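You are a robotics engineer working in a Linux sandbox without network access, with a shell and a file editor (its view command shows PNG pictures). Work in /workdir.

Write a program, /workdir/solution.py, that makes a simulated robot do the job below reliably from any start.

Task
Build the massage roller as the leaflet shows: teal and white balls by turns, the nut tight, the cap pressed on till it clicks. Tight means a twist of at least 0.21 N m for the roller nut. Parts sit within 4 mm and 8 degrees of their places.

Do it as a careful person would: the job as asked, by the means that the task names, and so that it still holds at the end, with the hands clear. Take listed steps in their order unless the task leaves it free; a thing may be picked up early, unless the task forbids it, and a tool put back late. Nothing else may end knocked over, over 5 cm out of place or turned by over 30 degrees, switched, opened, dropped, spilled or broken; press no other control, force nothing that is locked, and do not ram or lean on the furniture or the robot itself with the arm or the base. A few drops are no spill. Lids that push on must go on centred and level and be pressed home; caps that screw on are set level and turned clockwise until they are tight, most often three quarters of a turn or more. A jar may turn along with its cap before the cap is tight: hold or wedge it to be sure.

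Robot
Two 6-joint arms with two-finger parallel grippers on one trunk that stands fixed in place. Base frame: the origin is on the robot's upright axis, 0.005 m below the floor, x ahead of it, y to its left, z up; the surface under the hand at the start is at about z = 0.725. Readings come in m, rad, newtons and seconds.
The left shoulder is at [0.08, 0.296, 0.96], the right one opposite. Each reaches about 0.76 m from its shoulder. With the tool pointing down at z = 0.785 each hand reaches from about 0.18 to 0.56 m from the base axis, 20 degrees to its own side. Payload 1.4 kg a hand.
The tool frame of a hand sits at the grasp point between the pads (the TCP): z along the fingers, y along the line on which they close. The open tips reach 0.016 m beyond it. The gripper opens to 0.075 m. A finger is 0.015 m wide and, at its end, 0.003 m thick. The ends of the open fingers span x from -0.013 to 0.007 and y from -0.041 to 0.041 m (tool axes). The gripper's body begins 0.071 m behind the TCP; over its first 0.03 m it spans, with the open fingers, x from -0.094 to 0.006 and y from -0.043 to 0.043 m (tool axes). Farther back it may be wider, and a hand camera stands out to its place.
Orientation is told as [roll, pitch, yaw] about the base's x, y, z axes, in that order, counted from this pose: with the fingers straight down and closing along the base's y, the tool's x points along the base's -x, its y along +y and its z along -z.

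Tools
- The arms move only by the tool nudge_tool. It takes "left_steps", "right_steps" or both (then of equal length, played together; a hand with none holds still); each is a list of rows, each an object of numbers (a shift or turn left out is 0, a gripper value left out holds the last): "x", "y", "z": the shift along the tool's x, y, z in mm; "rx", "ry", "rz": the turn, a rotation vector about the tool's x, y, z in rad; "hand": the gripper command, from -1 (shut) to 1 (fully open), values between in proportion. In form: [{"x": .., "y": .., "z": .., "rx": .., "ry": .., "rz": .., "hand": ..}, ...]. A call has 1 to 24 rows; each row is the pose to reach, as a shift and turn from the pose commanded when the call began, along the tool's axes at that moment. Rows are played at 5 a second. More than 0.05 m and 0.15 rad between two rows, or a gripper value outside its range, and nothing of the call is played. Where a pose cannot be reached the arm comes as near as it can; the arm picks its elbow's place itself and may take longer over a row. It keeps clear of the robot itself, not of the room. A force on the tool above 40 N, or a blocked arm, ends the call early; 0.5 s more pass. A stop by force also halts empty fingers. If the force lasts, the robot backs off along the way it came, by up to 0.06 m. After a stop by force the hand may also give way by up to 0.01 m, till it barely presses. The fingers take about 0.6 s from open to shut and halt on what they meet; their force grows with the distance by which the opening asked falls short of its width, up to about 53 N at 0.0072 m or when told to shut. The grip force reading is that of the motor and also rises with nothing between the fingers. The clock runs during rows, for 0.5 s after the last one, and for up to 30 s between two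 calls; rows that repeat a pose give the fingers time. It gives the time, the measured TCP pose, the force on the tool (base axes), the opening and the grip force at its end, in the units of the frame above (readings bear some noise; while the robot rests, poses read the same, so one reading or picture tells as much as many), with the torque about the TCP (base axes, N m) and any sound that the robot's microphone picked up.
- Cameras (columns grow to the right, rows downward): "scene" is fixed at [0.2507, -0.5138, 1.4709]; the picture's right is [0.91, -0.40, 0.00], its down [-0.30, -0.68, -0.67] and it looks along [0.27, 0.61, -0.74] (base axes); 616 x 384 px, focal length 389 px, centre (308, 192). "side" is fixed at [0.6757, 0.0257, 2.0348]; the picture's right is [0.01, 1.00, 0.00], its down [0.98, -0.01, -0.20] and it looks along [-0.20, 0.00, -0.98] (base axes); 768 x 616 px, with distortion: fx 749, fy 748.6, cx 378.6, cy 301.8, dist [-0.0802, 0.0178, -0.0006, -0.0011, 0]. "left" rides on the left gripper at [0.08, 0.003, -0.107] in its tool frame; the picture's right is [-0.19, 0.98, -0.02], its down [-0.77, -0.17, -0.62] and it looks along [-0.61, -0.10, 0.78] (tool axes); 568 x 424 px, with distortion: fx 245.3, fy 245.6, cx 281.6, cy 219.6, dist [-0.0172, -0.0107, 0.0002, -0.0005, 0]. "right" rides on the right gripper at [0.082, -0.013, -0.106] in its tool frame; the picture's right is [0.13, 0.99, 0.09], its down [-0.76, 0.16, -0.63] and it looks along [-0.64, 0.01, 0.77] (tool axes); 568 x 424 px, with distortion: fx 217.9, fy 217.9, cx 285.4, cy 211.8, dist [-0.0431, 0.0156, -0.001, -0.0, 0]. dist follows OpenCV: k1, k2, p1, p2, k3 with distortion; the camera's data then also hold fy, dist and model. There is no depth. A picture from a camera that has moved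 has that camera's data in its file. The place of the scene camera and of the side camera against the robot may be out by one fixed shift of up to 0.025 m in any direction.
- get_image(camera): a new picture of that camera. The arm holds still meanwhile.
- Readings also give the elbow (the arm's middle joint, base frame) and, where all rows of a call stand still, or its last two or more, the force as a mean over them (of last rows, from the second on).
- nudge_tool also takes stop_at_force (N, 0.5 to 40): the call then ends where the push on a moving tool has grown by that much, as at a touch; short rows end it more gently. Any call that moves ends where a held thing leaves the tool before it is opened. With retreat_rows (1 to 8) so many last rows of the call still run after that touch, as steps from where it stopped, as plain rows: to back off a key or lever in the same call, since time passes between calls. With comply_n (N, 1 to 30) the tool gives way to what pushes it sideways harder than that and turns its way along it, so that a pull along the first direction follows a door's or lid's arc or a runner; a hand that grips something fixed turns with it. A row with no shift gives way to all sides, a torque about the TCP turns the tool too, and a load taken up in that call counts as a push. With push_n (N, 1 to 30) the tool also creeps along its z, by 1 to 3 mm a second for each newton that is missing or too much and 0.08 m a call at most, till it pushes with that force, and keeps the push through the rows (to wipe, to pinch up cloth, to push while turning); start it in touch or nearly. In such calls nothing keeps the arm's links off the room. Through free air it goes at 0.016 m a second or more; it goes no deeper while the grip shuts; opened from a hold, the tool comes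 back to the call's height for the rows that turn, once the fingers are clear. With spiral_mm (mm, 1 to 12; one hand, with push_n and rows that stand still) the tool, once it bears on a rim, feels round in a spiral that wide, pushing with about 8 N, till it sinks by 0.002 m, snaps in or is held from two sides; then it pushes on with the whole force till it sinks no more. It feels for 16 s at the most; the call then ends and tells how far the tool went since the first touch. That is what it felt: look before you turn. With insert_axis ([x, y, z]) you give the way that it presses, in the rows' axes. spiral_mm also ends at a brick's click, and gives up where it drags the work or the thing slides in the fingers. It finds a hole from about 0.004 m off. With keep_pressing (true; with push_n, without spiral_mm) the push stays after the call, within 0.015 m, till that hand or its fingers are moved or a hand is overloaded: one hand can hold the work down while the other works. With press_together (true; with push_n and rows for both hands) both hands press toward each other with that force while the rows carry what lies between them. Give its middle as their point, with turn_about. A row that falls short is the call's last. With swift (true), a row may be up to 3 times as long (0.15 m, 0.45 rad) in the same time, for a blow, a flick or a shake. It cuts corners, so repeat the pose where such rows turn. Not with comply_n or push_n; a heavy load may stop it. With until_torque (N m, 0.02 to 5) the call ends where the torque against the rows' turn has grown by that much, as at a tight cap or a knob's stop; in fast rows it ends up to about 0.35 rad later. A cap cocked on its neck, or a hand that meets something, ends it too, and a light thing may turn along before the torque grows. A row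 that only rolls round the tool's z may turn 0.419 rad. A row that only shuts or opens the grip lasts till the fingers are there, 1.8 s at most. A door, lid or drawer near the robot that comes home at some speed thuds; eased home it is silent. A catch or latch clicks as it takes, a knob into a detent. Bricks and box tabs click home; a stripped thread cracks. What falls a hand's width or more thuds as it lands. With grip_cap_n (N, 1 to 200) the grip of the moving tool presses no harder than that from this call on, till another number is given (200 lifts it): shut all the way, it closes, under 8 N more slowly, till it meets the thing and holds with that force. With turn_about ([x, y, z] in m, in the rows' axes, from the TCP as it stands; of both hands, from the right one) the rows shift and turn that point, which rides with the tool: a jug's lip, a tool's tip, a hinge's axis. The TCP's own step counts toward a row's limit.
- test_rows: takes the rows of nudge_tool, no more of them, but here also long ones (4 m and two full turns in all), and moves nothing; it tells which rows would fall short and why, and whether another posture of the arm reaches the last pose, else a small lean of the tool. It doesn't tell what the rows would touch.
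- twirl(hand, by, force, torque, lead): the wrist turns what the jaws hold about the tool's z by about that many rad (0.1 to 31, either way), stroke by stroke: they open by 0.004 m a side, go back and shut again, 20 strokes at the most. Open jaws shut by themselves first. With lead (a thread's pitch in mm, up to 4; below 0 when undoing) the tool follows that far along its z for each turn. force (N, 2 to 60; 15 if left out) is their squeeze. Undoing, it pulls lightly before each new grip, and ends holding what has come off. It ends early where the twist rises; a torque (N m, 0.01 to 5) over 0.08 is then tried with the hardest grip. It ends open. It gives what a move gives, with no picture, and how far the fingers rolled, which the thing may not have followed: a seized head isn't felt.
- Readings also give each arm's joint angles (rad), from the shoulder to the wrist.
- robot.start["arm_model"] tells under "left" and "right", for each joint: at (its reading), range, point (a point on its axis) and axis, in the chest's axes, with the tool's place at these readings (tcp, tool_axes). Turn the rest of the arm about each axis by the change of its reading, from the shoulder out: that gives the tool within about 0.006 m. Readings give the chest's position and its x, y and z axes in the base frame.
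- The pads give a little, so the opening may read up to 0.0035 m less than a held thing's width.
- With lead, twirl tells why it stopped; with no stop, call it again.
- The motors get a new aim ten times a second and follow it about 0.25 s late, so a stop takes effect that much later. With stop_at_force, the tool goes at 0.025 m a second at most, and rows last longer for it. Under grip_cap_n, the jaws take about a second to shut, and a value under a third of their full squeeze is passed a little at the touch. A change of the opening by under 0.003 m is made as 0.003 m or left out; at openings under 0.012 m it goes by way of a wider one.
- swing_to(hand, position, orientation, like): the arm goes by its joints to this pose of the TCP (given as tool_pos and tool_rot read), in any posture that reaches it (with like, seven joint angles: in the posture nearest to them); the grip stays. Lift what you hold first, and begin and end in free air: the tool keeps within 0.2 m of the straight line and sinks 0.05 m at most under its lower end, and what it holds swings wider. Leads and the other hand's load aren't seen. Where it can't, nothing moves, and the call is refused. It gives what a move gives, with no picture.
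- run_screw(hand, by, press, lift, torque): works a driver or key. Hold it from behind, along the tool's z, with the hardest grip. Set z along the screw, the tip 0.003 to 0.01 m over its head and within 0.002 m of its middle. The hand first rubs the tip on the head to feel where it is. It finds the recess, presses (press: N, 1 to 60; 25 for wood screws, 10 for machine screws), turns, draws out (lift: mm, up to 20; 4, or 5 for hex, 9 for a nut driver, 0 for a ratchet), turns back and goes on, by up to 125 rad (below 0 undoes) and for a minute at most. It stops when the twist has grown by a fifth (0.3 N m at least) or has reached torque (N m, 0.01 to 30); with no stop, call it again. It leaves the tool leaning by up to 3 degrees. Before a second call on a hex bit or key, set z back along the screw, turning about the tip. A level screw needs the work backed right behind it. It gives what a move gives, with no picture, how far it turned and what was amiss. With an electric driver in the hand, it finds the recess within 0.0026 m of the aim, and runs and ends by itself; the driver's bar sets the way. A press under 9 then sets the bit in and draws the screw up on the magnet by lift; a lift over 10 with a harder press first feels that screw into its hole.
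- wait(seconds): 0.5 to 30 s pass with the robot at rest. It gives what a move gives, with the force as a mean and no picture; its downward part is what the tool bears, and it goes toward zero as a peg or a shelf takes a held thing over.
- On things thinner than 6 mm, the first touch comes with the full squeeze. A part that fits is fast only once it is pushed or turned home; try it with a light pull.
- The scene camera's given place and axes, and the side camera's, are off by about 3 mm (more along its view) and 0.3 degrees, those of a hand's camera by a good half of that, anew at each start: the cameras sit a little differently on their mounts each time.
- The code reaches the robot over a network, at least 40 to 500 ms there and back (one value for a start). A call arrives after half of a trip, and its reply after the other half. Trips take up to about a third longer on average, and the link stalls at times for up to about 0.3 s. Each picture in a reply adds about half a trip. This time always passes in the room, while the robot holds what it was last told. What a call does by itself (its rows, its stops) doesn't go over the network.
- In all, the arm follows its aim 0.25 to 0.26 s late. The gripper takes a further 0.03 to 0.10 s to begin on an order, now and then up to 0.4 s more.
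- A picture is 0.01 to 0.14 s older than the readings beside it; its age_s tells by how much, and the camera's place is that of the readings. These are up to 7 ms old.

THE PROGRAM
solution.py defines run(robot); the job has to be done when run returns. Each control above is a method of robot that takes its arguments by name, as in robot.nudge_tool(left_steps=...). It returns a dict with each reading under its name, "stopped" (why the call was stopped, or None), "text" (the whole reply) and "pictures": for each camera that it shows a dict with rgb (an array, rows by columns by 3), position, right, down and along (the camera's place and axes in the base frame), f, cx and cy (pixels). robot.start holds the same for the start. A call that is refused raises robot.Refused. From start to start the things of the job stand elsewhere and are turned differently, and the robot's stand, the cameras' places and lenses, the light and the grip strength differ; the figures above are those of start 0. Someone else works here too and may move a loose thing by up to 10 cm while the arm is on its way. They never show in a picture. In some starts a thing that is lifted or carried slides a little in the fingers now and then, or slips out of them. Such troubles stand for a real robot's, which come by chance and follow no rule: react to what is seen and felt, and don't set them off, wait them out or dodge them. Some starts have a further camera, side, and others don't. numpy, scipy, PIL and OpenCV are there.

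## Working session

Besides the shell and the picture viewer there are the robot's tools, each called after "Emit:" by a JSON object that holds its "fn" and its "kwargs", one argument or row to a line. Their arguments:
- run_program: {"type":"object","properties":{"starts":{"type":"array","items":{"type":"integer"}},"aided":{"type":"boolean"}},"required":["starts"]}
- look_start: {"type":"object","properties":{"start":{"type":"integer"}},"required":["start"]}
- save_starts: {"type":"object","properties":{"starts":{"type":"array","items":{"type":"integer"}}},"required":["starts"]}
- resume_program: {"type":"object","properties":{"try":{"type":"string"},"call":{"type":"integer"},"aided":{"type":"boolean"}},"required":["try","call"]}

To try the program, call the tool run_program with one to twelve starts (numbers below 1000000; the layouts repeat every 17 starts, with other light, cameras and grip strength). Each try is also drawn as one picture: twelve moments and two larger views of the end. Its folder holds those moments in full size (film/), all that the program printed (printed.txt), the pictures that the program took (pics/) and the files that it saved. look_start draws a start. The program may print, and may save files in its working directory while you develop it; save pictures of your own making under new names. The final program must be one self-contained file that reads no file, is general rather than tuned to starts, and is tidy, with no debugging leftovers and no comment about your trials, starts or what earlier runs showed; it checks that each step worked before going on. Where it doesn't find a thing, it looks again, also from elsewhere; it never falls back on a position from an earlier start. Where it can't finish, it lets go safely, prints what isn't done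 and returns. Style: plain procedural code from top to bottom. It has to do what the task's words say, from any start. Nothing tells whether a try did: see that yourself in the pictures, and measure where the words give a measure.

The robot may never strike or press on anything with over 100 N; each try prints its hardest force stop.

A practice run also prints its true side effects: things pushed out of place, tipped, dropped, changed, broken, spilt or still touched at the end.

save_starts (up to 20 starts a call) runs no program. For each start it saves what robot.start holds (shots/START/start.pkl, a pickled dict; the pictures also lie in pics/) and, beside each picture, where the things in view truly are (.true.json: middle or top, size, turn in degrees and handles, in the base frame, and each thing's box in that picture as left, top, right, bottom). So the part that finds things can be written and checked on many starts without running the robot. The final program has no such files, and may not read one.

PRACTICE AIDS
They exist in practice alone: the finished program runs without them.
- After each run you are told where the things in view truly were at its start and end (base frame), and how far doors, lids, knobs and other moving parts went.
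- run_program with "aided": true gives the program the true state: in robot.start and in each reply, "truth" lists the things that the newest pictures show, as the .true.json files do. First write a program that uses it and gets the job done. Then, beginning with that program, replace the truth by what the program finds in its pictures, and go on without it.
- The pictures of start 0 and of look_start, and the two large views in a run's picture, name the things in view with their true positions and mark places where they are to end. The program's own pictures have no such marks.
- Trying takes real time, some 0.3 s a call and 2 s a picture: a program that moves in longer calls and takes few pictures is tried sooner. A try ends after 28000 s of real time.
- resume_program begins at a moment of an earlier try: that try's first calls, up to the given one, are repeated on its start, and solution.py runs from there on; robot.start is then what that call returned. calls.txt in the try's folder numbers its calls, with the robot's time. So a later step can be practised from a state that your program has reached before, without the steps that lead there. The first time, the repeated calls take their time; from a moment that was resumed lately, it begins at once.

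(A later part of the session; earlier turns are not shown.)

```bash
cd /workdir && cat src/30_pictures.py src/33_shapes.py
```

```text
# ---------------------------------------------------------------- pictures

LUMA = np.float32([0.3, 0.5, 0.2])


def make_view(picture):
    rgb = np.asarray(picture["rgb"], np.float32)
    return {"rgb": rgb, "grey": rgb @ LUMA, "free": np.ones(rgb.shape[:2], np.uint8),
            "f": vec(picture["f"], picture.get("fy", picture["f"])),
            "c": vec(picture["cx"], picture["cy"]) - 0.5,
            "dist": np.array(picture.get("dist", np.zeros(5)), float),
            "read": from_axes([picture[k] for k in ("right", "down", "along")], picture["position"])}


def project(view, points, T=None):
    T = view["T"] if T is None else T
    p = (np.asarray(points, float) - T[:3, 3]) @ T[:3, :3]
    depth = np.maximum(p[..., 2], np.hypot(p[..., 0], p[..., 1]) / 2.6 + 1e-6)
    x, y = p[..., 0] / depth, p[..., 1] / depth
    k1, k2, p1, p2 = view["dist"][:4]
    r = np.minimum(x * x + y * y, 3.2)
    k = 1 + r * (k1 + r * k2)
    return np.stack([x * k + 2 * p1 * x * y + p2 * (r + 2 * x * x),
                     y * k + p1 * (r + 2 * y * y) + 2 * p2 * x * y], -1) * view["f"] + view["c"]


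def rays(view, pixels):
    ideal = ((np.asarray(pixels, float) - view["c"]) / view["f"]).reshape(-1, 1, 2)
    xy = cv2.undistortPoints(ideal, np.eye(3), view["dist"])[:, 0]
    return unit(np.c_[xy, np.ones(len(xy))] @ view["T"][:3, :3].T)


def on_level(view, pixels, z):
    """Where the rays of these pixels reach the height z."""
    eye, d = view["T"][:3, 3], rays(view, pixels)
    return eye + d * ((z - eye[2]) / np.minimum(d[:, 2], -1e-3))[:, None]


def sample(image, pixels):
    flat = np.asarray(pixels, np.float32).reshape(-1, 2)
    grid = np.resize(flat, (len(flat) // 512 + 1, 512, 2))
    values = cv2.remap(image, grid, None, cv2.INTER_LINEAR, borderMode=cv2.BORDER_REPLICATE)
    return values.reshape(-1, *image.shape[2:])[:len(flat)].reshape(pixels.shape[:-1] + image.shape[2:])


def in_sight(view, pixels, margin=4):
    """Which pixels lie in the picture and are not covered by a hand."""
    size = np.array(view["grey"].shape[::-1])
    return ((pixels > margin) & (pixels < size - 1 - margin)).all(-1) & (sample(view["free"], pixels) > 0)


def profiles(view, pixels, normals, offsets):
    """The colours across an edge, averaged over three pixels along it."""
    line = pixels[:, None] + offsets[None, :, None] * normals[:, None]
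    along = (normals[:, ::-1] * [1, -1])[:, None]
    return sum(sample(view["rgb"], line + k * along) for k in (-1, 0, 1)) / 3


def tones(rgb):
    """Brightness and two hues, scaled so that a part's outline stands out more than its shadow's."""
    grey = rgb @ LUMA[:, None]
    return np.concatenate([1.6 * np.log(grey + 60), rgb @ np.float32([(2.6, 0), (-2.6, -1.6), (0, 1.6)]) / (grey + 15)], -1)


def rise(signal):
    """The smoothed slope of profiles; entry i belongs to sample i + 2."""
    return signal[:, 4:] + signal[:, 3:-1] - signal[:, 1:-3] - signal[:, :-4]


def summit(curves, index):
    """The fraction of a step by which each curve's peak lies off index, and whether it is a peak."""
    rows = np.arange(len(curves))
    a, b, c = curves[rows, index - 1], curves[rows, index], curves[rows, index + 1]
    return 0.5 * (a - c) / np.minimum(a - 2 * b + c, -1e-6), (b >= a) & (b >= c)


# ---------------------------------------------------------------- locating a camera against the board

def bright_spots(view):
    """Small bright spots on an even, dark ground (column, row, area): the board's pegs among them."""
    grey = cv2.GaussianBlur(view["grey"], (0, 0), 0.7)
    ground = cv2.medianBlur(np.uint8(grey), 41).astype(np.float32)
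    lift = grey - ground
    peaks = (grey >= cv2.dilate(grey, np.ones((7, 7)))) & (lift > np.maximum(20, 0.25 * ground)) & (ground < 185)
    spots = []
    for y, x in zip(*np.nonzero(peaks & (view["free"] > 0))):
        y0, x0 = max(y - 24, 0), max(x - 24, 0)
        patch = (grey[y0:y + 25, x0:x + 25] - ground[y, x]) / lift[y, x]
        labels = cv2.connectedComponents(np.uint8(patch > 0.3))[1]
        blob = labels == labels[y - y0, x - x0]
        if blob[[0, -1]].any() or blob[:, [0, -1]].any() or patch[blob].max() > 1.0001:
            continue
        ring = cv2.dilate(np.uint8(blob), np.ones((7, 7))) > cv2.dilate(np.uint8(blob), np.ones((3, 3)))
        if patch[ring].std() < 0.16:
            m = cv2.moments(np.clip(patch - 0.5, 0, 0.3) * blob)
            spots.append((x0 + m["m10"] / m["m00"], y0 + m["m01"] / m["m00"], (patch[blob] > 0.5).sum()))
    return np.array(spots).reshape(-1, 3)


def match_pegs(view, spots, reach):
    """The pegs that show as spots of the right size, and those spots."""
    pixels = project(view, PEGS)
    a, b = project(view, PEGS + (4, 0, 0)) - pixels, project(view, PEGS + (0, 4, 0)) - pixels
    area = np.pi * np.abs(a[:, 0] * b[:, 1] - a[:, 1] * b[:, 0])[:, None]
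    spots = np.vstack([spots, (-999, -999, 0)])
    gaps = norm(pixels[:, None] - spots[:, :2]) + 999 * ((spots[:, 2] < 0.5 * area) | (spots[:, 2] > 2 * area + 14))
    found = gaps.min(1) < reach
    return PEGS[found], spots[gaps.argmin(1)[found], :2]


def board_lines(eye):
    """Points on the outlines seen from eye, their directions, and their sort: board, mat or metal."""
    lines = []
    for sort, (near, far, half) in enumerate((BOARD, MAT, (-FOOT_HALF, FOOT_HALF, FOOT_HALF))):
        corners = np.array([(far, -half, 0), (far, half, 0), (near, half, 0), (near, -half, 0)])
        for k, (a, b) in enumerate(zip(corners, np.roll(corners, -1, 0))):
            facing = np.cross(b - a, UP) @ (eye - a) > 0
            if (sort == 1 and k == 0) or (sort == 2 and facing):
                continue
            z = (MAT_Z if facing else 0.0, MAT_Z, FOOT_TOP)[sort]
            points = np.linspace(a, b, int(norm(b - a) / (5, 8, 4)[sort]))[1:-1] + z * UP
            lines.append(np.c_[points, np.tile(unit(b - a), (len(points), 1)), np.full(len(points), sort)])
    for socket in SOCKETS:
        out = circle(0, UP, 1, 16)
        out = out[out @ (socket - eye) > 0]
        lines.append(np.c_[socket + 7.9 * out, np.cross(UP, out), np.full(len(out), 2)])
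    lines = np.vstack(lines)
    for z in (FOOT_TOP, DRUM_TOP):
        over = lines[:, :3] + (eye - lines[:, :3]) * ((z - lines[:, 2]) / (eye[2] - lines[:, 2]))[:, None]
        lines = lines[norm(over[:, :2]) > DRUM_RADIUS + 4]
    return lines[:, :3], lines[:, 3:6], lines[:, 6].astype(int)


def board_colour(view):
    pixels = project(view, np.mgrid[-150:140:12, -240:241:12, 0:1].reshape(3, -1).T)
    pixels = pixels[in_sight(view, pixels)]
    return np.median(sample(view["rgb"], pixels), 0) + 1 if len(pixels) > 9 else np.full(3, 100.0)


def match_lines(view, reach):
    """Outline points with an edge within reach pixels: point, edge pixel, normal and its spread."""
    points, directions, sort = board_lines(view["T"][:3, 3])
    pixels = project(view, points)
    normals = unit(project(view, points + 0.1 * directions) - pixels)[:, ::-1] * [-1, 1]
    offsets = np.arange(-reach - 3, reach + 3.01, 0.5)
    colours = profiles(view, pixels, normals, offsets)
    signal = np.einsum("nsc,nc->ns", colours, np.array([LUMA, (2, -1.3, -0.7), -LUMA])[sort])
    slope, rows = rise(signal), np.arange(len(points))
    index = slope[:, 4:-4].argmax(1) + 4
    fraction, is_peak = summit(slope, index)
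    step = signal[rows, index + 8] - signal[rows, index - 4]
    darker = np.minimum(colours[rows, index + 8] @ LUMA, colours[rows, index - 4] @ LUMA) / (board_colour(view) @ LUMA)
    good = in_sight(view, pixels) & is_peak & (step > 18) & (slope[rows, index] > 0.6 * step)
    good &= np.where(sort == 1, darker > 1.1, (darker > 0.6) & (darker < 1.5))
    found = pixels + (offsets[index + 2] + 0.5 * fraction)[:, None] * normals
    return points[good], found[good], normals[good], vec(0.4, 0.9, 0.7)[sort[good]]


def track_board(view, spots, guess, reaches):
    """Fits the camera's pose to the board from a guess; returns how much of the board agrees."""
    view["T"], prior = guess, np.diag(np.repeat([1 / 20, 1 / 0.08], 3) ** 2)
    for reach in reaches:
        points, found, normals, spread = match_lines(view, reach)
        pegs, seen = match_pegs(view, spots, 1.5 * reach)
        worth = np.r_[np.ones(len(points)), np.full(2 * len(pegs), 6)]
        points, found = np.vstack([points, pegs, pegs]), np.vstack([found, seen, seen])
        normals = np.vstack([normals, np.repeat(np.eye(2), len(pegs), 0)])
        spread = np.r_[spread, np.full(2 * len(pegs), 0.2)]
        for _ in range(3):
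            T = view["T"]
            miss, J = slopes(lambda x: ((project(view, points, changed(T, x)) - found) * normals).sum(1),
                             np.zeros(6), np.repeat([0.01, 1e-4], 3))
            weight = 1 / (spread * (1 + (miss / (0.25 * reach)) ** 2)) ** 2
            view["certainty"] = J.T @ (J * weight[:, None]) + prior
            view["T"] = changed(T, -np.linalg.solve(view["certainty"], J.T @ (weight * miss) + prior @ difference(guess, T)))
    return worth[np.abs(miss) < 0.7].sum()


def search_board(view):
    """Finds the board knowing only its rough height, by laying the pegs' pattern over the spots."""
    spots = bright_spots(view)
    if len(spots) < 4:
        return 0
    read = view["T"] = view["read"]
    marks = on_level(view, spots[:, :2], BOARD_LEVEL) - read[:3, 3]
    marks = marks[norm(marks) < 750]
    guesses = []
    for yaw, scale in itertools.product(np.arange(-0.36, 0.37, 0.06), np.arange(0.82, 1.19, 0.06)):
        turned = scale * marks @ rot(yaw * UP).T
        eyes = (PEGS[:, None] - turned).reshape(-1, 3)
        gaps = norm(eyes[:, None, None] + turned[None, None] - PEGS[None, :, None]).min(2, initial=99)
        for eye, fit in zip(eyes, np.exp(-(gaps / 9) ** 2).sum(1)):
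            guesses.append((fit, pose(rot(yaw * UP) @ read[:3, :3], eye)))
    best, tried = (0, read), []
    for _, guess in sorted(guesses, key=lambda g: -g[0])[:400]:
        if len(tried) < 16 and all(norm(guess[:3, 3] - eye) > 25 for eye in tried):
            tried.append(guess[:3, 3])
            best = max(best, (track_board(view, spots, guess, (8, 8, 8, 5, 3, 2)), view["T"]), key=lambda b: b[0])
    return track_board(view, spots, best[1], (5, 3, 2))


# ---------------------------------------------------------------- fitting a shape to pictures

def hides(shape, T, points, eye, margin):
    """Which points the shape, grown by margin, covers as seen from eye."""
    p = apply(inverse(T), points)
    d = apply(inverse(T), eye) - p + 1e-9
    covered = np.zeros(len(p), bool)
    for radius, low, high in shape["solids"]:
        metric = vec(1, 1, shape.get("sphere", 0))
        a, b, c = (d * d) @ metric, (p * d) @ metric, (p * p) @ metric - (radius + margin) ** 2
        root = np.sqrt(np.maximum(b * b - a * c, 0))
        ends = np.sort((vec(low - margin, high + margin) - p[:, 2:]) / d[:, 2:], 1).clip(0, 1)
        covered |= np.maximum((-b - root) / a, ends[:, 0]) < np.minimum((-b + root) / a, ends[:, 1])
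    return covered


def edges(shape, T, eye):
    """Points on a shape's rims, holes and outline from eye, with the edges' directions."""
    e = apply(inverse(T), eye)
    rings = [(vec(x, y, z), UP, radius, 16) for x, y, z, radius in shape["holes"]]
    rows = []
    for radius, low, high in shape["solids"]:
        if shape.get("sphere"):
            size = radius / np.sqrt(vec(1, 1, shape["sphere"]))
            share, out = norm(e / size) ** -2, circle(0, unit(e / size), 1, 48)
            rows.append(np.c_[share * e + np.sqrt(1 - share) * out * size, np.cross(unit(e / size), out)])
            continue
        rings += [(z * UP, UP, radius, 64 if radius > 20 else 32 if radius > 7 else 12) for z in (low, high)]
        for side in (-1, 1):
            out = rot(side * np.arccos(radius / max(norm(e[:2]), radius)) * UP) @ unit(e * (1, 1, 0))
            line = radius * out + np.linspace(low, high, 42 if high - low > 45 else 7)[1:-1, None] * UP
            rows.append(np.c_[line, np.tile(side * UP, (len(line), 1))])
    for centre, axis, radius, count in rings:
        out = circle(0, axis, 1, count)
        rows.append(np.c_[centre + radius * out, np.cross(axis, out)])
    rows = np.vstack(rows)
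    return apply(T, rows[:, :3]), rows[:, 3:] @ T[:3, :3].T


def edge_peaks(view, points, directions, reach):
    """Pixels and normals of these edge points, and the offsets and strengths of the edges near each."""
    pixels = project(view, points)
    normals = unit(project(view, points + 0.1 * directions) - pixels)[:, ::-1] * [-1, 1]
    offsets = np.arange(-reach - 1.5, reach + 1.51, 0.5)
    slope = norm(rise(tones(profiles(view, pixels, normals, offsets))))
    a, b, c = slope[:, :-2], slope[:, 1:-1], slope[:, 2:]
    contrast = b ** 2 * (b > a) * (b >= c)
    fraction = np.clip(0.5 * (a - c) / np.minimum(a - 2 * b + c, -1e-6), -0.5, 0.5)
    return pixels, normals, offsets[3:-3] + 0.5 * fraction, contrast / (contrast + 0.08)


def edge_evidence(views, shape, T, freedom, others, width):
    """For each edge point in sight: how far each freedom moves it, and the edges found near it."""
    found = []
    for view in views:
        eye = view["T"][:3, 3]
        points, directions = edges(shape, T, eye)
        seen = in_sight(view, project(view, points)) & ~hides(shape, T, points, eye, -0.2)
        for other in others:
            if seen.any() and norm(np.cross(other["T"][:3, 3] - eye, unit(T[:3, 3] - eye))) < 170:
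                seen &= ~hides(SHAPES[other["kind"]], other["T"], points, eye, 0.4)
        if seen.sum() > 3:
            points, directions = points[seen], directions[seen]
            pixels, normals, offsets, strengths = edge_peaks(view, points, directions, width)
            moved = points + 1e-3 * (freedom[:, None, :3] + np.cross(freedom[:, None, 3:], points - T[:3, 3]))
            found.append((1e3 * ((project(view, moved) - pixels) * normals).sum(2).T, offsets, strengths))
    return [np.vstack(column) for column in zip(*found)]


def fit_shape(views, shape, guess, freedom, others=()):
    """Fits a shape to the edges in the pictures. Each row of freedom is a likely change of its pose.

    Returns the pose, the share of its edges that the pictures confirm, and the spread left, 6 by 6.
    """
    found = edge_evidence(views, shape, guess, freedom, others, 14)
    if not found:
        return guess, 0.0, freedom.T @ freedom
    J, offsets, strengths = found
    rows, x, random = np.arange(len(J))[:, None], np.zeros(len(freedom)), np.random.default_rng(0)
    padded = np.pad(strengths, ((0, 0), (6, 6)))
    worth = np.max([np.roll(padded, k, 1) * (1 - (k / 5) ** 2) for k in range(-4, 5)], 0)
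    for scale in (1.4, 0.7, 0.25):
        trials = np.vstack([x, x + scale * random.normal(size=(250 * len(x), len(x)))])
        index = np.clip(2 * J @ trials.T + worth.shape[1] / 2, 0, worth.shape[1] - 1).astype(int)
        x = trials[(worth[rows, index].mean(0) - 0.006 * (trials ** 2).sum(1)).argmax()]
    for blur in (1.2, 0.7):
        found = edge_evidence(views, shape, changed(guess, x @ freedom), freedom, others, 3)
        if not found:
            return guess, 0.0, freedom.T @ freedom
        J, offsets, strengths = found
        offsets, rows = offsets + (J @ x)[:, None], np.arange(len(J))
        for _ in range(4):
            weights = strengths * np.exp(-0.5 * ((offsets - (J @ x)[:, None]) / blur) ** 2)
            best = weights.argmax(1)
            weight = weights[rows, best]
            certainty = J.T @ (J * weight[:, None]) + np.eye(len(x))
            x = np.linalg.solve(certainty, J.T @ (weight * offsets[rows, best]))
    return changed(guess, x @ freedom), weight.sum() / (len(J) + 4), freedom.T @ np.linalg.solve(certainty, freedom)


def shifts(x, y, z):
    return np.diag(vec(x, y, z, 0, 0, 0))[:3]


def turn(axis, angle):
    return np.r_[0, 0, 0, angle * np.asarray(axis)][None]
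```

```bash
cd /workdir && cat src/35_find.py src/40_arms.py src/45_look.py
```

```text
# ---------------------------------------------------------------- finding the loose parts

MAP_STEP = 1.25
MAP = np.mgrid[-275:180:MAP_STEP, -365:365:MAP_STEP, 0:1].squeeze().transpose(1, 2, 0)
SPHERE = {"solids": [(15.0, -16, 16)], "holes": [], "sphere": 1}


def ground_level(p):
    on_board = (p[..., 0] > BOARD[0]) & (p[..., 0] < BOARD[1]) & (np.abs(p[..., 1]) < BOARD[2])
    return np.where(on_board, 0.0, TABLE_Z)


def edge_image(view, pixels):
    """The edges in a resampled picture, as complex numbers of twice their angle, and where it is valid."""
    pixels = np.ascontiguousarray(pixels, np.float32)
    image = tones(cv2.remap(view["rgb"], pixels, None, cv2.INTER_LINEAR))
    free = cv2.erode(cv2.remap(view["free"], pixels, None, cv2.INTER_NEAREST), np.ones((5, 5)))
    slope = (cv2.Sobel(image, -1, 0, 1) + 1j * cv2.Sobel(image, -1, 1, 0)) ** 2 @ np.ones(3, np.float32)
    return free * slope / (np.abs(slope) + 0.6), free


def edge_map(views, z):
    """The edges that the pictures agree on at height z, as seen from above."""
    total, weights = 0, 0.05
    coarse = cv2.resize(MAP, None, fx=0.25, fy=0.25, interpolation=cv2.INTER_AREA) + z * UP
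    for view in views:
        away = view["T"][:3, 3] - coarse
        detail = (view["f"][0] * away[..., 2] / norm(away) ** 2).clip(0, 0.8) ** 2
        layers = cv2.resize(np.float32(np.dstack([project(view, coarse), detail])), MAP.shape[1::-1])
        found, free = edge_image(view, layers[..., :2])
        total, weights = total + layers[..., 2] * found, weights + layers[..., 2] * free
    return total / weights


def shape_map(layers, shape, T):
    """How well the shape, with the axes and height of T, fits the layered edge maps at each place."""
    eye = vec(0.01, 0, 9000)
    points, directions = edges(shape, T, eye)
    seen = ~hides(shape, T, points, eye, -0.2) & ~hides(shape, T, points + 3 * UP, eye, 0.1)
    seen &= np.abs(directions[:, 2]) < 0.5
    points, angles = points[seen], -(directions[seen, 0] + 1j * directions[seen, 1]) ** 2
    half = int(np.abs(points[:, :2]).max() / MAP_STEP) + 3
    grid = np.mgrid[-half:half + 1, -half:half + 1].transpose(1, 2, 0)[:, :, None] * MAP_STEP
    spread = np.exp(-0.5 * norm(grid - points[:, :2]) ** 2)
    levels = np.abs(points[:, 2:] - list(layers)).argmin(1)
    score = 0
    for k, layer in enumerate(layers.values()):
        if (levels == k).any():
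            kernel = spread @ (angles * (levels == k)) / spread.sum()
            score += cv2.filter2D(layer.real, -1, kernel.real) + cv2.filter2D(layer.imag, -1, kernel.imag)
    return score


def standing_rod_map(views):
    """How well two upright edges, a rod's width apart, rise from each place."""
    total, count = 0, 30
    lean, heading = np.mgrid[0:1.6:0.008, -np.pi:np.pi:0.004]
    sphere = np.dstack([np.sin(lean) * np.cos(heading), np.sin(lean) * np.sin(heading), -np.cos(lean)])
    for view in views:
        eye = view["T"][:3, 3]
        found, free = edge_image(view, project(view, eye + 100 * sphere))
        sums = np.float32(np.dstack([-found.real.clip(None, 0.2), free]) * (lean > 0.3)[..., None]).cumsum(0)
        away = MAP - eye
        far, toward = norm(away[..., :2]) + 1, np.arctan2(away[..., 1], away[..., 0]) + np.pi
        left, right = (np.subtract(*[cv2.remap(
            sums, np.float32((toward + side / far) / 0.004), np.float32(np.arctan2(far, eye[2] - z) / 0.008),
            cv2.INTER_LINEAR, borderMode=cv2.BORDER_REPLICATE) for z in (100, 5)]) for side in (-3.8, 3.8))
        total, count = total + np.minimum(left, right)[..., 0], count + left[..., 1]
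    return total / count


def peaks(score, least, count):
    """The best places of a map, with their scores."""
    best = (score >= cv2.dilate(score, np.ones((11, 11)))) & (score > least)
    order = np.argsort(-score[best])[:count]
    return list(zip(score[best][order], MAP[best][order]))


def resting_pose(kind, R):
    """The pose of a part with these axes that rests on the ground at the origin."""
    depth = -edges(SHAPES[kind], pose(R, 0), vec(9000, 3000, 0))[0][:, 2].min()
    return pose(R, (13.6 if kind == "ball" else depth) * UP)


def likely_poses(views, layers, kind, count):
    """Poses at which parts of this kind may stand or lie."""
    ways = [] if kind == "rod" else [np.eye(3)]
    if kind in ("nut", "cap"):
        ways.append(rot(vec(np.pi, 0, 0)))
    if kind in ("rod", "cap"):
        ways += [rot(yaw * UP) @ rot(vec(0, np.pi / 2, 0))
                 for yaw in (np.arange(0, np.pi, 0.04) if kind == "rod" else np.arange(0, 2 * np.pi, 0.4))]
    if kind == "disc":
        ways = [rot(yaw * UP) for yaw in np.arange(0, np.pi / 2, 0.1)]
    found = []
    for R, level in itertools.product(ways, (0.0, TABLE_Z)):
        T = shifted(resting_pose(kind, R), level * UP)
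        score = shape_map(layers, SHAPES[kind], T) * (ground_level(MAP) == level)
        found += [(fit, shifted(T, p)) for fit, p in peaks(score, 0.12, count)]
    poses = []
    for _, T in sorted(found, key=lambda f: -f[0]):
        if len(poses) < count and sum(norm(T[:3, 3] - other[:3, 3]) < 20 for other in poses) < min(len(ways), 3):
            poses.append(T)
    if kind == "rod":
        poses += [pose(np.eye(3), p + (ground_level(p) + 53) * UP) for _, p in peaks(standing_rod_map(views), 0.1, count)]
    return poses


def tint(views, T, kind):
    """A part's colour in the pictures against the board's: brightness, red over green, green over blue."""
    radius, _, top = max(SHAPES[kind]["solids"])
    points = apply(T, circle(0 * UP if kind in ("ball", "rod", "cap") else top * UP, UP, 0.65 * radius, 12))
    colours = [np.ones((1, 3))]
    for view in views:
        pixels = project(view, points)
        colours.append(sample(view["rgb"], pixels)[in_sight(view, pixels)] / board_colour(view))
    logs = np.log(np.vstack(colours) + 0.05)
    return np.median(np.c_[logs @ LUMA, -np.diff(logs)], 0)


def bore_of_ball(views, centre):
    """The direction of a ball's bore, from where its surface is darkest against the ring round it."""
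    z = np.linspace(0, 1, 1500)[:, None]
    axes = np.sqrt(1 - z ** 2) * np.cos(np.arange(1500)[:, None] * 2.39996 - (0, np.pi / 2, 0)) * (1, 1, 0) + z * UP
    a = unit(np.cross(axes, vec(0.1, 1, -0.01)))
    ring = np.array([np.cos(t) * a + np.sin(t) * np.cross(axes, a) for t in np.arange(8) * np.pi / 4])
    total, weights = 0, 1.0
    for view, end in itertools.product(views, (1, -1)):
        inner, outer = (project(view, centre + end * height * axes + radius * ring)
                        for radius, height in ((3.6, 13.7), (7.6, 13.0)))
        toward = view["T"][:3, 3] - centre
        weight = (end * axes @ unit(toward) - 0.35).clip(0, 0.3) * in_sight(view, outer).all(0) * 600 / norm(toward)
        contrast = np.log((sample(view["grey"], outer) + 10) / (sample(view["grey"], inner) + 10))
        total, weights = total + weight * np.tanh(contrast / 0.4).mean(0), weights + weight
    score = total / weights
    return axes[score.argmax()], score.max()


def with_axis(T, axis):
    """The pose turned the shortest way till its z lies along axis."""
    return changed(T, np.r_[0, 0, 0, unit(np.cross(T[:3, 2], axis) + 1e-9) * np.arccos(np.clip(T[:3, 2] @ axis, -1, 1))])


def nearest_views(views, point, count):
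    views = [view for view in views if in_sight(view, project(view, point[None]))[0]]
    return sorted(views, key=lambda view: norm(view["T"][:3, 3] - point) / view["f"][0])[:count]


def examine(views, kind, guess, others):
    """The loose part of this kind near the guess, with how well the pictures bear it out."""
    views = nearest_views(views, guess[:3, 3], 8)
    freedom = np.vstack([shifts(1.5, 1.5, 0.5), turn(UP, 0.03)])
    if kind == "disc":
        freedom = np.vstack([shifts(2, 2, 2), turn(UP, 0.05), turn((1, 0, 0), 0.07), turn((0, 1, 0), 0.07)])
    if kind == "ball":
        guess = fit_shape(views, SPHERE, guess, shifts(2, 2, 1), others)[0]
        guess = with_axis(guess, bore_of_ball(views, guess[:3, 3])[0]) if views else guess
    T, support, _ = fit_shape(views, SHAPES[kind], guess, freedom, others)
    return {"kind": kind, "T": T, "support": support, "tint": tint(views, T, kind)}


# ---------------------------------------------------------------- where the hands truly are

# How far each of an arm's errors may go: its base and its camera (shift, turn), then for each
# joint the offset, the sag per N m and the play.
ERROR_SPREAD = np.r_[np.repeat([15, 0.01, 0.1], [3, 2, 1]), np.repeat([0.7, 0.002], 3),
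                     np.repeat([0.05, 0.005, 0.002], 6)]
READING_SPREAD = np.repeat([0.1, 8e-4, 8e-4], [3, 3, 6])


def make_arm(robot, hand):
    start, side = robot.start, 1 if hand == "left" else -1
    model = start["arm_model"][hand]
    picture = start["pictures"].get(hand) or robot.get_image(camera=hand)["pictures"][hand]
    arm = {"robot": robot, "hand": hand, "side": side, "range": np.array(model["range"])[JOINTS].T,
           "shoulder": 1000 * np.array(start["chest position"]) + (60, 300 * side, 0),
           "axes": np.eye(3)[[2, 1, 1, 1, 0, 2]] * (-side, 1, -side),
           "mount": inverse(read_pose(start, hand)) @ make_view(picture)["read"],
           "base": pose(np.eye(3), -BOARD_LEVEL * UP),
           "errors": np.zeros(30), "sightings": [], "offset": np.zeros(6),
           "aim": np.array(model["at"])[JOINTS], "held": None,
           "drag": vec((6, 28, 18, 12, 9, 7), (6, 21, 19, 12, 9, 7)) / 1000}
    take_reading(arm, start)
    return arm


def take_reading(arm, reply):
    hand = arm["hand"]
    q = np.array(reply[hand + "_joint angles"])[JOINTS]
    T, axes, points = chain(arm, q)
    miss = np.r_[difference(T, read_pose(reply, hand)), np.zeros(6)]
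    J = np.vstack([jacobian(axes, points, T[:3, 3]), np.eye(6)])
    arm["q"] = q + np.linalg.lstsq(J / READING_SPREAD[:, None], miss / READING_SPREAD, rcond=None)[0]
    arm["gap"], arm["reply"] = 1000 * reply[hand + "_finger_gap"], reply


def joint_loads(arm, q, strain):
    return np.array([np.ones(6), weight_torques(arm, q), np.tanh(strain / 0.003)])


def true_chain(arm, q, loads=None):
    """Tool pose, joint axes and joint points that truly go with these readings (board frame)."""
    loads = joint_loads(arm, q, np.zeros(6)) if loads is None else loads
    base = changed(arm["base"], arm["errors"][:6])
    T, axes, points = chain(arm, q + (arm["errors"][12:].reshape(3, 6) * loads).sum(0))
    return base @ T, axes @ base[:3, :3].T, apply(base, points)


def tool_at(arm, q):
    return changed(true_chain(arm, q)[0], arm["offset"])


def tool_now(arm):
    return tool_at(arm, arm["q"])


def camera_mount(arm):
    return changed(arm["mount"], arm["errors"][6:12])


def calibrate(arm, view):
    """Adds a located picture to the arm's sightings and fits the arm's errors to them all."""
    q = arm["q"]
    spread = 4 * np.linalg.inv(view["certainty"]) + np.diag(np.repeat([0.4, 0.0012], 3) ** 2)
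    others = [s for s in arm["sightings"] if norm(s[0] - q) > 0.12]
    latest = (q, joint_loads(arm, q, q - arm["aim"]), view["T"], np.linalg.inv(spread))
    arm["sightings"] = others[:8] + others[8:][-30:] + [latest]
    for _ in range(3 if len(others) < 6 else 1):
        H, g = np.diag(ERROR_SPREAD ** -2.0), -arm["errors"] / ERROR_SPREAD ** 2
        for q, loads, seen, weight in arm["sightings"]:
            tool, axes, points = true_chain(arm, q, loads)
            camera = tool @ camera_mount(arm)
            by_base = np.eye(6)
            by_base[:3, 3:] = np.cross(np.eye(3), camera[:3, 3] - arm["base"][:3, 3]).T
            by_joint = jacobian(axes, points, camera[:3, 3])
            J = np.hstack([by_base, np.kron(np.eye(2), tool[:3, :3])] + [by_joint * load for load in loads])
            H, g = H + J.T @ weight @ J, g + J.T @ weight @ difference(camera, seen)
        arm["errors"] = arm["errors"] + np.linalg.solve(H, g)


def reach(arm, goal):
    """The joint readings at which the tool truly has the goal pose; None if it is out of reach."""
    true = joints_for(arm, inverse(changed(arm["base"], arm["errors"][:6])) @ changed(goal, -arm["offset"]))
    if true is None:
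        return None
    q = true - arm["errors"][12:18]
    q = q - arm["errors"][18:24] * weight_torques(arm, q)
    return q if ((q > arm["range"][0] + 0.05) & (q < arm["range"][1] - 0.05)).all() else None


# ---------------------------------------------------------------- looking

def mask_arms(cell, view, T):
    """Marks the pixels that the arms cover for a camera at T."""
    cube = vec(*itertools.product((-1, 1), repeat=3))
    view["free"][:] = 1
    for arm in cell["arms"]:
        tool, points = tool_now(arm), true_chain(arm, arm["q"])[2]
        own = view["camera"] == arm["hand"]
        tool = T @ inverse(camera_mount(arm)) if own else tool
        bodies = [apply(tool, corners) for corners in hand_corners(arm["gap"])]
        if not own:
            bodies.append(apply(tool @ arm["mount"], 18 * cube - 10 * UP))
            bodies += [np.vstack([a + 32 * cube, b + 32 * cube]) for a, b in zip(points[1:], points[2:])]
        for body in bodies:
            body = np.linspace(body[:, None], body, 4).reshape(-1, 3)
            body = body[unit(apply(inverse(T), body))[:, 2] > 0.3]
            if len(body) > 2:
                cv2.fillConvexPoly(view["free"], cv2.convexHull(np.int32(project(view, body, T).round())), 0)
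    view["free"] = cv2.erode(view["free"], np.ones((5, 5)))


def take_picture(cell, camera):
    return dict(make_view(cell["robot"].get_image(camera=camera)["pictures"][camera]), camera=camera)


def look(cell, arm):
    """A picture from a hand's camera with its true pose, which corrects where the hand is taken to be."""
    view = take_picture(cell, arm["hand"])
    modelled = true_chain(arm, arm["q"])[0]
    guess, new = modelled @ camera_mount(arm), len(arm["sightings"]) < 5
    mask_arms(cell, view, guess)
    score = track_board(view, bright_spots(view), guess, (8, 8, 5, 3, 2) if new else (4, 3, 2))
    if new:
        searched = dict(view)
        searched["score"] = search_board(searched)
        if searched["score"] > score:
            view, score = searched, searched["score"]
    view["score"] = score
    if score > 130:
        if not arm["sightings"]:
            board = view["read"] @ inverse(view["T"])
            arm["base"] = inverse(pose(rot(rotvec(board[:3, :3]) * UP), board[:3, 3]))
        calibrate(arm, view)
    elif new:
        return None
    modelled = true_chain(arm, arm["q"])[0]
    guess, certainty = modelled @ camera_mount(arm), view["certainty"] / 4
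    trust = np.diag(np.repeat([1.2, 0.003], 3) ** -2.0)
    view["T"] = changed(guess, np.linalg.solve(certainty + trust, certainty @ difference(guess, view["T"])))
    arm["offset"] = difference(modelled, view["T"] @ inverse(camera_mount(arm)))
    return view


def look_from_above(cell):
    """A picture from the scene camera with its true pose; None if too little of the board shows."""
    view = take_picture(cell, "scene")
    guesses = [cell["scene"]] if "scene" in cell else [
        changed(arm["base"], arm["errors"][:6]) @ view["read"] for arm in cell["arms"]]
    mask_arms(cell, view, guesses[0])
    spots = bright_spots(view)
    fits = [(track_board(view, spots, guess, (12, 12, 8, 8, 5, 3, 2)[-3 * len(guesses) - 1:]), view["T"])
            for guess in guesses]
    view["score"], view["T"] = max(fits, key=lambda fit: fit[0])
    if view["score"] < 250:
        return None
    cell["scene"] = view["T"]
    mask_arms(cell, view, view["T"])
    return view
```

```bash
cd /workdir && cat src/50_motion.py src/60_survey.py dev/harness.py dev/viz.py dev/ed.py dev/t16.py
```

```text
# ---------------------------------------------------------------- moving

def hold_here(arm):
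    """Makes the place where the arm has come to rest its aim."""
    hand, reply = arm["hand"], arm["reply"]
    arm["aim"] = arm["q"]
    T = forward(arm, arm["aim"])
    try:
        take_reading(arm, arm["robot"].swing_to(
            hand=hand, position=(T[:3, 3] / 1000).tolist(), like=list(reply[hand + "_joint angles"]),
            orientation=Rotation.from_matrix(T[:3, :3] @ FINGERS_DOWN).as_euler("xyz").tolist()))
    except arm["robot"].Refused:
        pass


def send(arm, targets, gap=None, **options):
    """Plays joint aims as rows; False if the call was stopped or fell short."""
    aims = []
    for before, q in zip([arm["aim"]] + targets, targets):
        change = difference(forward(arm, before), forward(arm, q))
        aims += list(np.linspace(before, q, int(max(norm(change[:3]) / 46, norm(change[3:]) / 0.14)) + 2)[1:])
    for first in range(0, len(aims), 24):
        batch, origin = aims[first:first + 24], inverse(forward(arm, arm["aim"]))
        changes = [difference(np.eye(4), origin @ forward(arm, q)).tolist() for q in batch]
        rows = [dict(zip(("x", "y", "z", "rx", "ry", "rz"), change)) for change in changes]
        if gap is not None:
            rows[0]["hand"] = float(gap) / 37.5 - 1
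        reply = arm["robot"].nudge_tool(**{arm["hand"] + "_steps": rows}, **options)
        take_reading(arm, reply)
        arm["aim"] = batch[-1]
        if reply["stopped"] or "out of reach" in reply["text"]:
            hold_here(arm)
            return False
    return True


def lead(arm, way):
    """How far the aim of each joint has to run ahead to move it that way against its friction."""
    return way * np.where(way < 0, *arm["drag"])


def follow(arm, path, rest=3, gap=None, free=True, **options):
    """Runs the joints along a path. From a path through free air, it learns their friction."""
    ways = np.clip(np.diff([arm["q"]] + path, axis=0) * len(path) / 0.001, -1, 1)
    aims = list(path + lead(arm, ways))
    lately = path[-1] - ([arm["q"]] + path)[-6:][0]
    arrived = send(arm, aims + aims[-1:] * rest, gap, **options)
    if arrived and free and rest >= 3:
        for j in np.nonzero((lately * ways[-1] > 0.012) & (np.abs(ways[-1]) == 1))[0]:
            way, felt = int(ways[-1, j] > 0), (arm["aim"] - arm["q"])[j] * ways[-1, j]
            arm["drag"][way, j] += 0.5 * np.clip(felt - arm["drag"][way, j], -0.01, 0.01)
    return arrived


def eased(count):
    """Shares of a way that takes count full steps, with shorter steps at both ends."""
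    steps = np.r_[0.5, np.ones(max(int(count), 0)), 0.5, 0.15]
    return np.cumsum(steps) / steps.sum()


def joint_path(arm, q0, q1):
    change = difference(forward(arm, q0), forward(arm, q1))
    count = max(norm(change[:3]) / 32, norm(change[3:]) / 0.11, np.abs(q1 - q0).max() / 0.14)
    return [q0 + share * (q1 - q0) for share in eased(count)]


# ---------------------------------------------------------------- the survey

# Poses of the left hand, mirrored for the right: x and y in the base frame, height, yaw, pitch.
HOME = (280, 400, 200, -0.5, 0.0)
FIRST_LOOKS = [(370, 200, 240, -0.4, 0.0), (340, 140, 250, 0.0, 0.0), (400, 260, 240, -0.7, 0.1)]
SURVEY = [(400, 270, 200, -0.9, 0.1), (450, 170, 210, 0.0, 0.2), (350, 130, 190, 0.6, 0.0),
          (270, 60, 190, -0.2, 0.0), (280, 290, 160, 0.0, 0.0), (380, 330, 150, -0.6, 0.45), HOME]


def visit(arm, place, gap=None):
    """Takes an empty hand that is above all parts to one of these poses."""
    x, y, height, yaw, pitch = place
    goal = arm["base"] @ pose(tilted(arm["side"] * yaw, pitch), (x, arm["side"] * y, 0))
    goal[2, 3] = height
    q = reach(arm, goal)
    return q is not None and follow(arm, joint_path(arm, arm["q"], q), 4, gap)


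def find_board(cell):
    for arm in sorted(cell["arms"], key=lambda arm: abs(tool_now(arm)[1, 3])):
        visit(arm, FIRST_LOOKS[0], 1)
    for arm in cell["arms"]:
        for place in FIRST_LOOKS:
            visit(arm, place)
            if look(cell, arm):
                break
    return all(arm["sightings"] for arm in cell["arms"])


def survey(cell):
    views = []
    visit(cell["arms"][1], HOME)
    for arm in cell["arms"]:
        views += [look(cell, arm) for place in SURVEY if visit(arm, place, 1)]
    return [view for view in views + [look_from_above(cell)] if view]
"""recording wrapper for development runs"""
import os;os.environ['OMP_NUM_THREADS']=os.environ['OPENBLAS_NUM_THREADS']='1'
import pickle,time,sys,re,traceback
import numpy as np,cv2
cv2.setNumThreads(1)
np.set_printoptions(suppress=True,linewidth=200,precision=2)
KNOWN=re.compile(r'^(time_s|(left|right)_|chest |(left|right) joints allow)')
class Rec:
    def __init__(s,robot,n=0):
        s._r=robot;s.start=robot.start;s.Refused=robot.Refused;s.n=n;s.t=0;s.f=open('log.pkl','wb');s.txt=open('dev.txt','w')
    def note(s,*a):print('[%d %.0f]'%(s.n,s.t),*a,file=s.txt,flush=True)
    def put(s,tag,x):pickle.dump((tag,s.n,x),s.f);s.f.flush()
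    def __getattr__(s,name):
        def call(**kw):
            s.n+=1
            try:r=getattr(s._r,name)(**kw)
            except s.Refused as e:s.note('REFUSED',name,e);raise
            s.t=r.get('time_s',s.t);s.put('call',(name,kw,{k:v for k,v in r.items() if k!='pictures'}))
            extra=[l for l in r['text'].split('\n') if l.strip() and not KNOWN.match(l)]
            if extra and name!='get_image':s.note('REPLY',name,' | '.join(extra)[:400])
            return r
        return call
def small(v):
    return {k:x for k,x in v.items() if k not in('rgb','grey','free')}|{'free':cv2.imencode('.png',v['free'])[1]}
def state(cell):
    return {**{k:v for k,v in cell.items() if k not in('robot','views')},'arms':[{k:v for k,v in a.items() if k!='robot'} for a in cell['arms']]}
def attach(sol,robot,n=0):
    R=Rec(robot,n);sol.note=R.note;sol.put=R.put
    def wrap(name):
        f=getattr(sol,name)
        def g(*a,**k):
            v=f(*a,**k)
            if v:v['n']=R.n;R.put('view',small(v))
            else:R.note('no view',name)
            return v
        setattr(sol,name,g)
    wrap('look');wrap('look_from_above')
    sol.mark=lambda cell,tag='':(R.note('MARK',tag,'cpu %.0f'%time.process_time()),R.put('state',state(cell)))
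    return R
def load(path):
    out=[]
    with open(path+'/log.pkl','rb') as f:
        while True:
            try: out.append(pickle.load(f))
            except Exception: return out
def full(v):
    v=dict(v);v['rgb']=np.float32(cv2.imread(v['file'])[...,::-1]);v['grey']=v['rgb']@np.float32([.3,.5,.2]);v['free']=cv2.imdecode(v['free'],0);return v
def views(path):
    import glob
    L=load(path);N=[n for t,n,x in L if t=='call' and x[0]=='get_image'];F=sorted(glob.glob(path+'/pics/*.png'),key=lambda f:int(os.path.basename(f).split('_')[0]))
    F=dict(zip(N,F[-len(N):]));return [dict(x,file=F[n]) for t,n,x in L if t=='view']
def restore(path,n,R):
    cell=[x for t,m,x in load(path) if t=='state' and m==n][-1];cell['robot']=R
    for a in cell['arms']:a['robot']=R
    return cell
import sys,pickle;sys.path.insert(0,'/workdir/dev');sys.path.insert(0,'/workdir')
import os;os.environ['OMP_NUM_THREADS']=os.environ['OPENBLAS_NUM_THREADS']='1'
from sol import *
from mont import mont
np.set_printoptions(suppress=True,linewidth=170,precision=2)
def frame(v,p):
    d=unit(p-v['T'][:3,3]);r=unit(np.cross(d,UP));return r,np.cross(r,d),d
def zoom(v,p,half=30,s=6,pts=(),grid=0,hv=None,text=None,gain=1):
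    p=vec(*p);r,u,d=frame(v,p);hv=hv or half
    a=(np.arange(int(2*half*s))+.5)/s-half;b=(np.arange(int(2*hv*s))+.5)/s-hv
    P=p+a[None,:,None]*r-b[:,None,None]*u
    im=cv2.remap(np.float32(v['rgb']),np.float32(project(v,P)),None,cv2.INTER_CUBIC)
    im=np.ascontiguousarray(np.uint8(np.clip(im*gain,0,255))[...,::-1]);e=v['T'][:3,3];D=norm(p-e)
    for k,X in enumerate(pts):
        X=np.reshape(X,(-1,3))-e;X=X*(D/(X@d))[:,None]
        for x,y in zip((X@r+half)*s-.5,(hv-X@u)*s-.5):
            if abs(x)<5e3 and abs(y)<5e3:cv2.circle(im,(int(x*16),int(y*16)),10,[(0,0,255),(0,255,0),(255,0,255),(0,255,255),(255,100,0)][k%5],-1,cv2.LINE_AA,4)
    if text is not None:cv2.putText(im,str(text),(3,13),0,.45,(0,255,255),1,cv2.LINE_AA)
    return im
def thaw(v):
    v['rgb']=np.float32(v['rgb']);v['grey']=v['rgb']@LUMA
    if 'free' not in v:v['free']=np.ones(v['grey'].shape,np.uint8)
    return v
def sub(p,*pairs):
    import glob
    p=glob.glob('/workdir/src/%s*'%p)[0] if p[0].isdigit() else p
    s=open(p).read()
    for a,b in pairs:
        assert s.count(a)==1,(s.count(a),a)
        s=s.replace(a,b)
    open(p,'w').write(s)
def func(name,new):
    """replace a top-level function"""
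    import glob,re
    for p in glob.glob('/workdir/src/*.py'):
        s=open(p).read();m=re.search(r'^def %s\(.*?\n(?=\n\n\S|\Z)'%name,s,re.S|re.M)
        if m:open(p,'w').write(s[:m.start()]+new.strip('\n')+'\n'+s[m.end():] if new.strip() else s[:m.start()-2]+s[m.end():]);return
    raise KeyError(name)
from viz import *
import harness as H,time
p='runs/010_start%s'%sys.argv[1];V=[H.full(v) for v in H.views(p)]
t=time.time();L={z:edge_map(V,z) for z in (-4,0,4,6,8,13,15.5,19,27)};print(time.time()-t)
base=dict(kind='base',T=np.eye(4))
for k,n in(('rod',6),('ball',15),('disc',3),('washer',3),('nut',4),('cap',5)):
    t=time.time();P=likely_poses(V,L,k,n);t1=time.time();E=[examine(V,k,T,[base]) for T in P];print(k,round(t1-t,1),round(time.time()-t1,1))
    for e in sorted(E,key=lambda e:-e['support'])[(6 if k=='ball' else 0):n]:print('   ',e['T'][:3,3].round(1),e['T'][:3,2],'%.2f'%e['support'],e['tint'])
```

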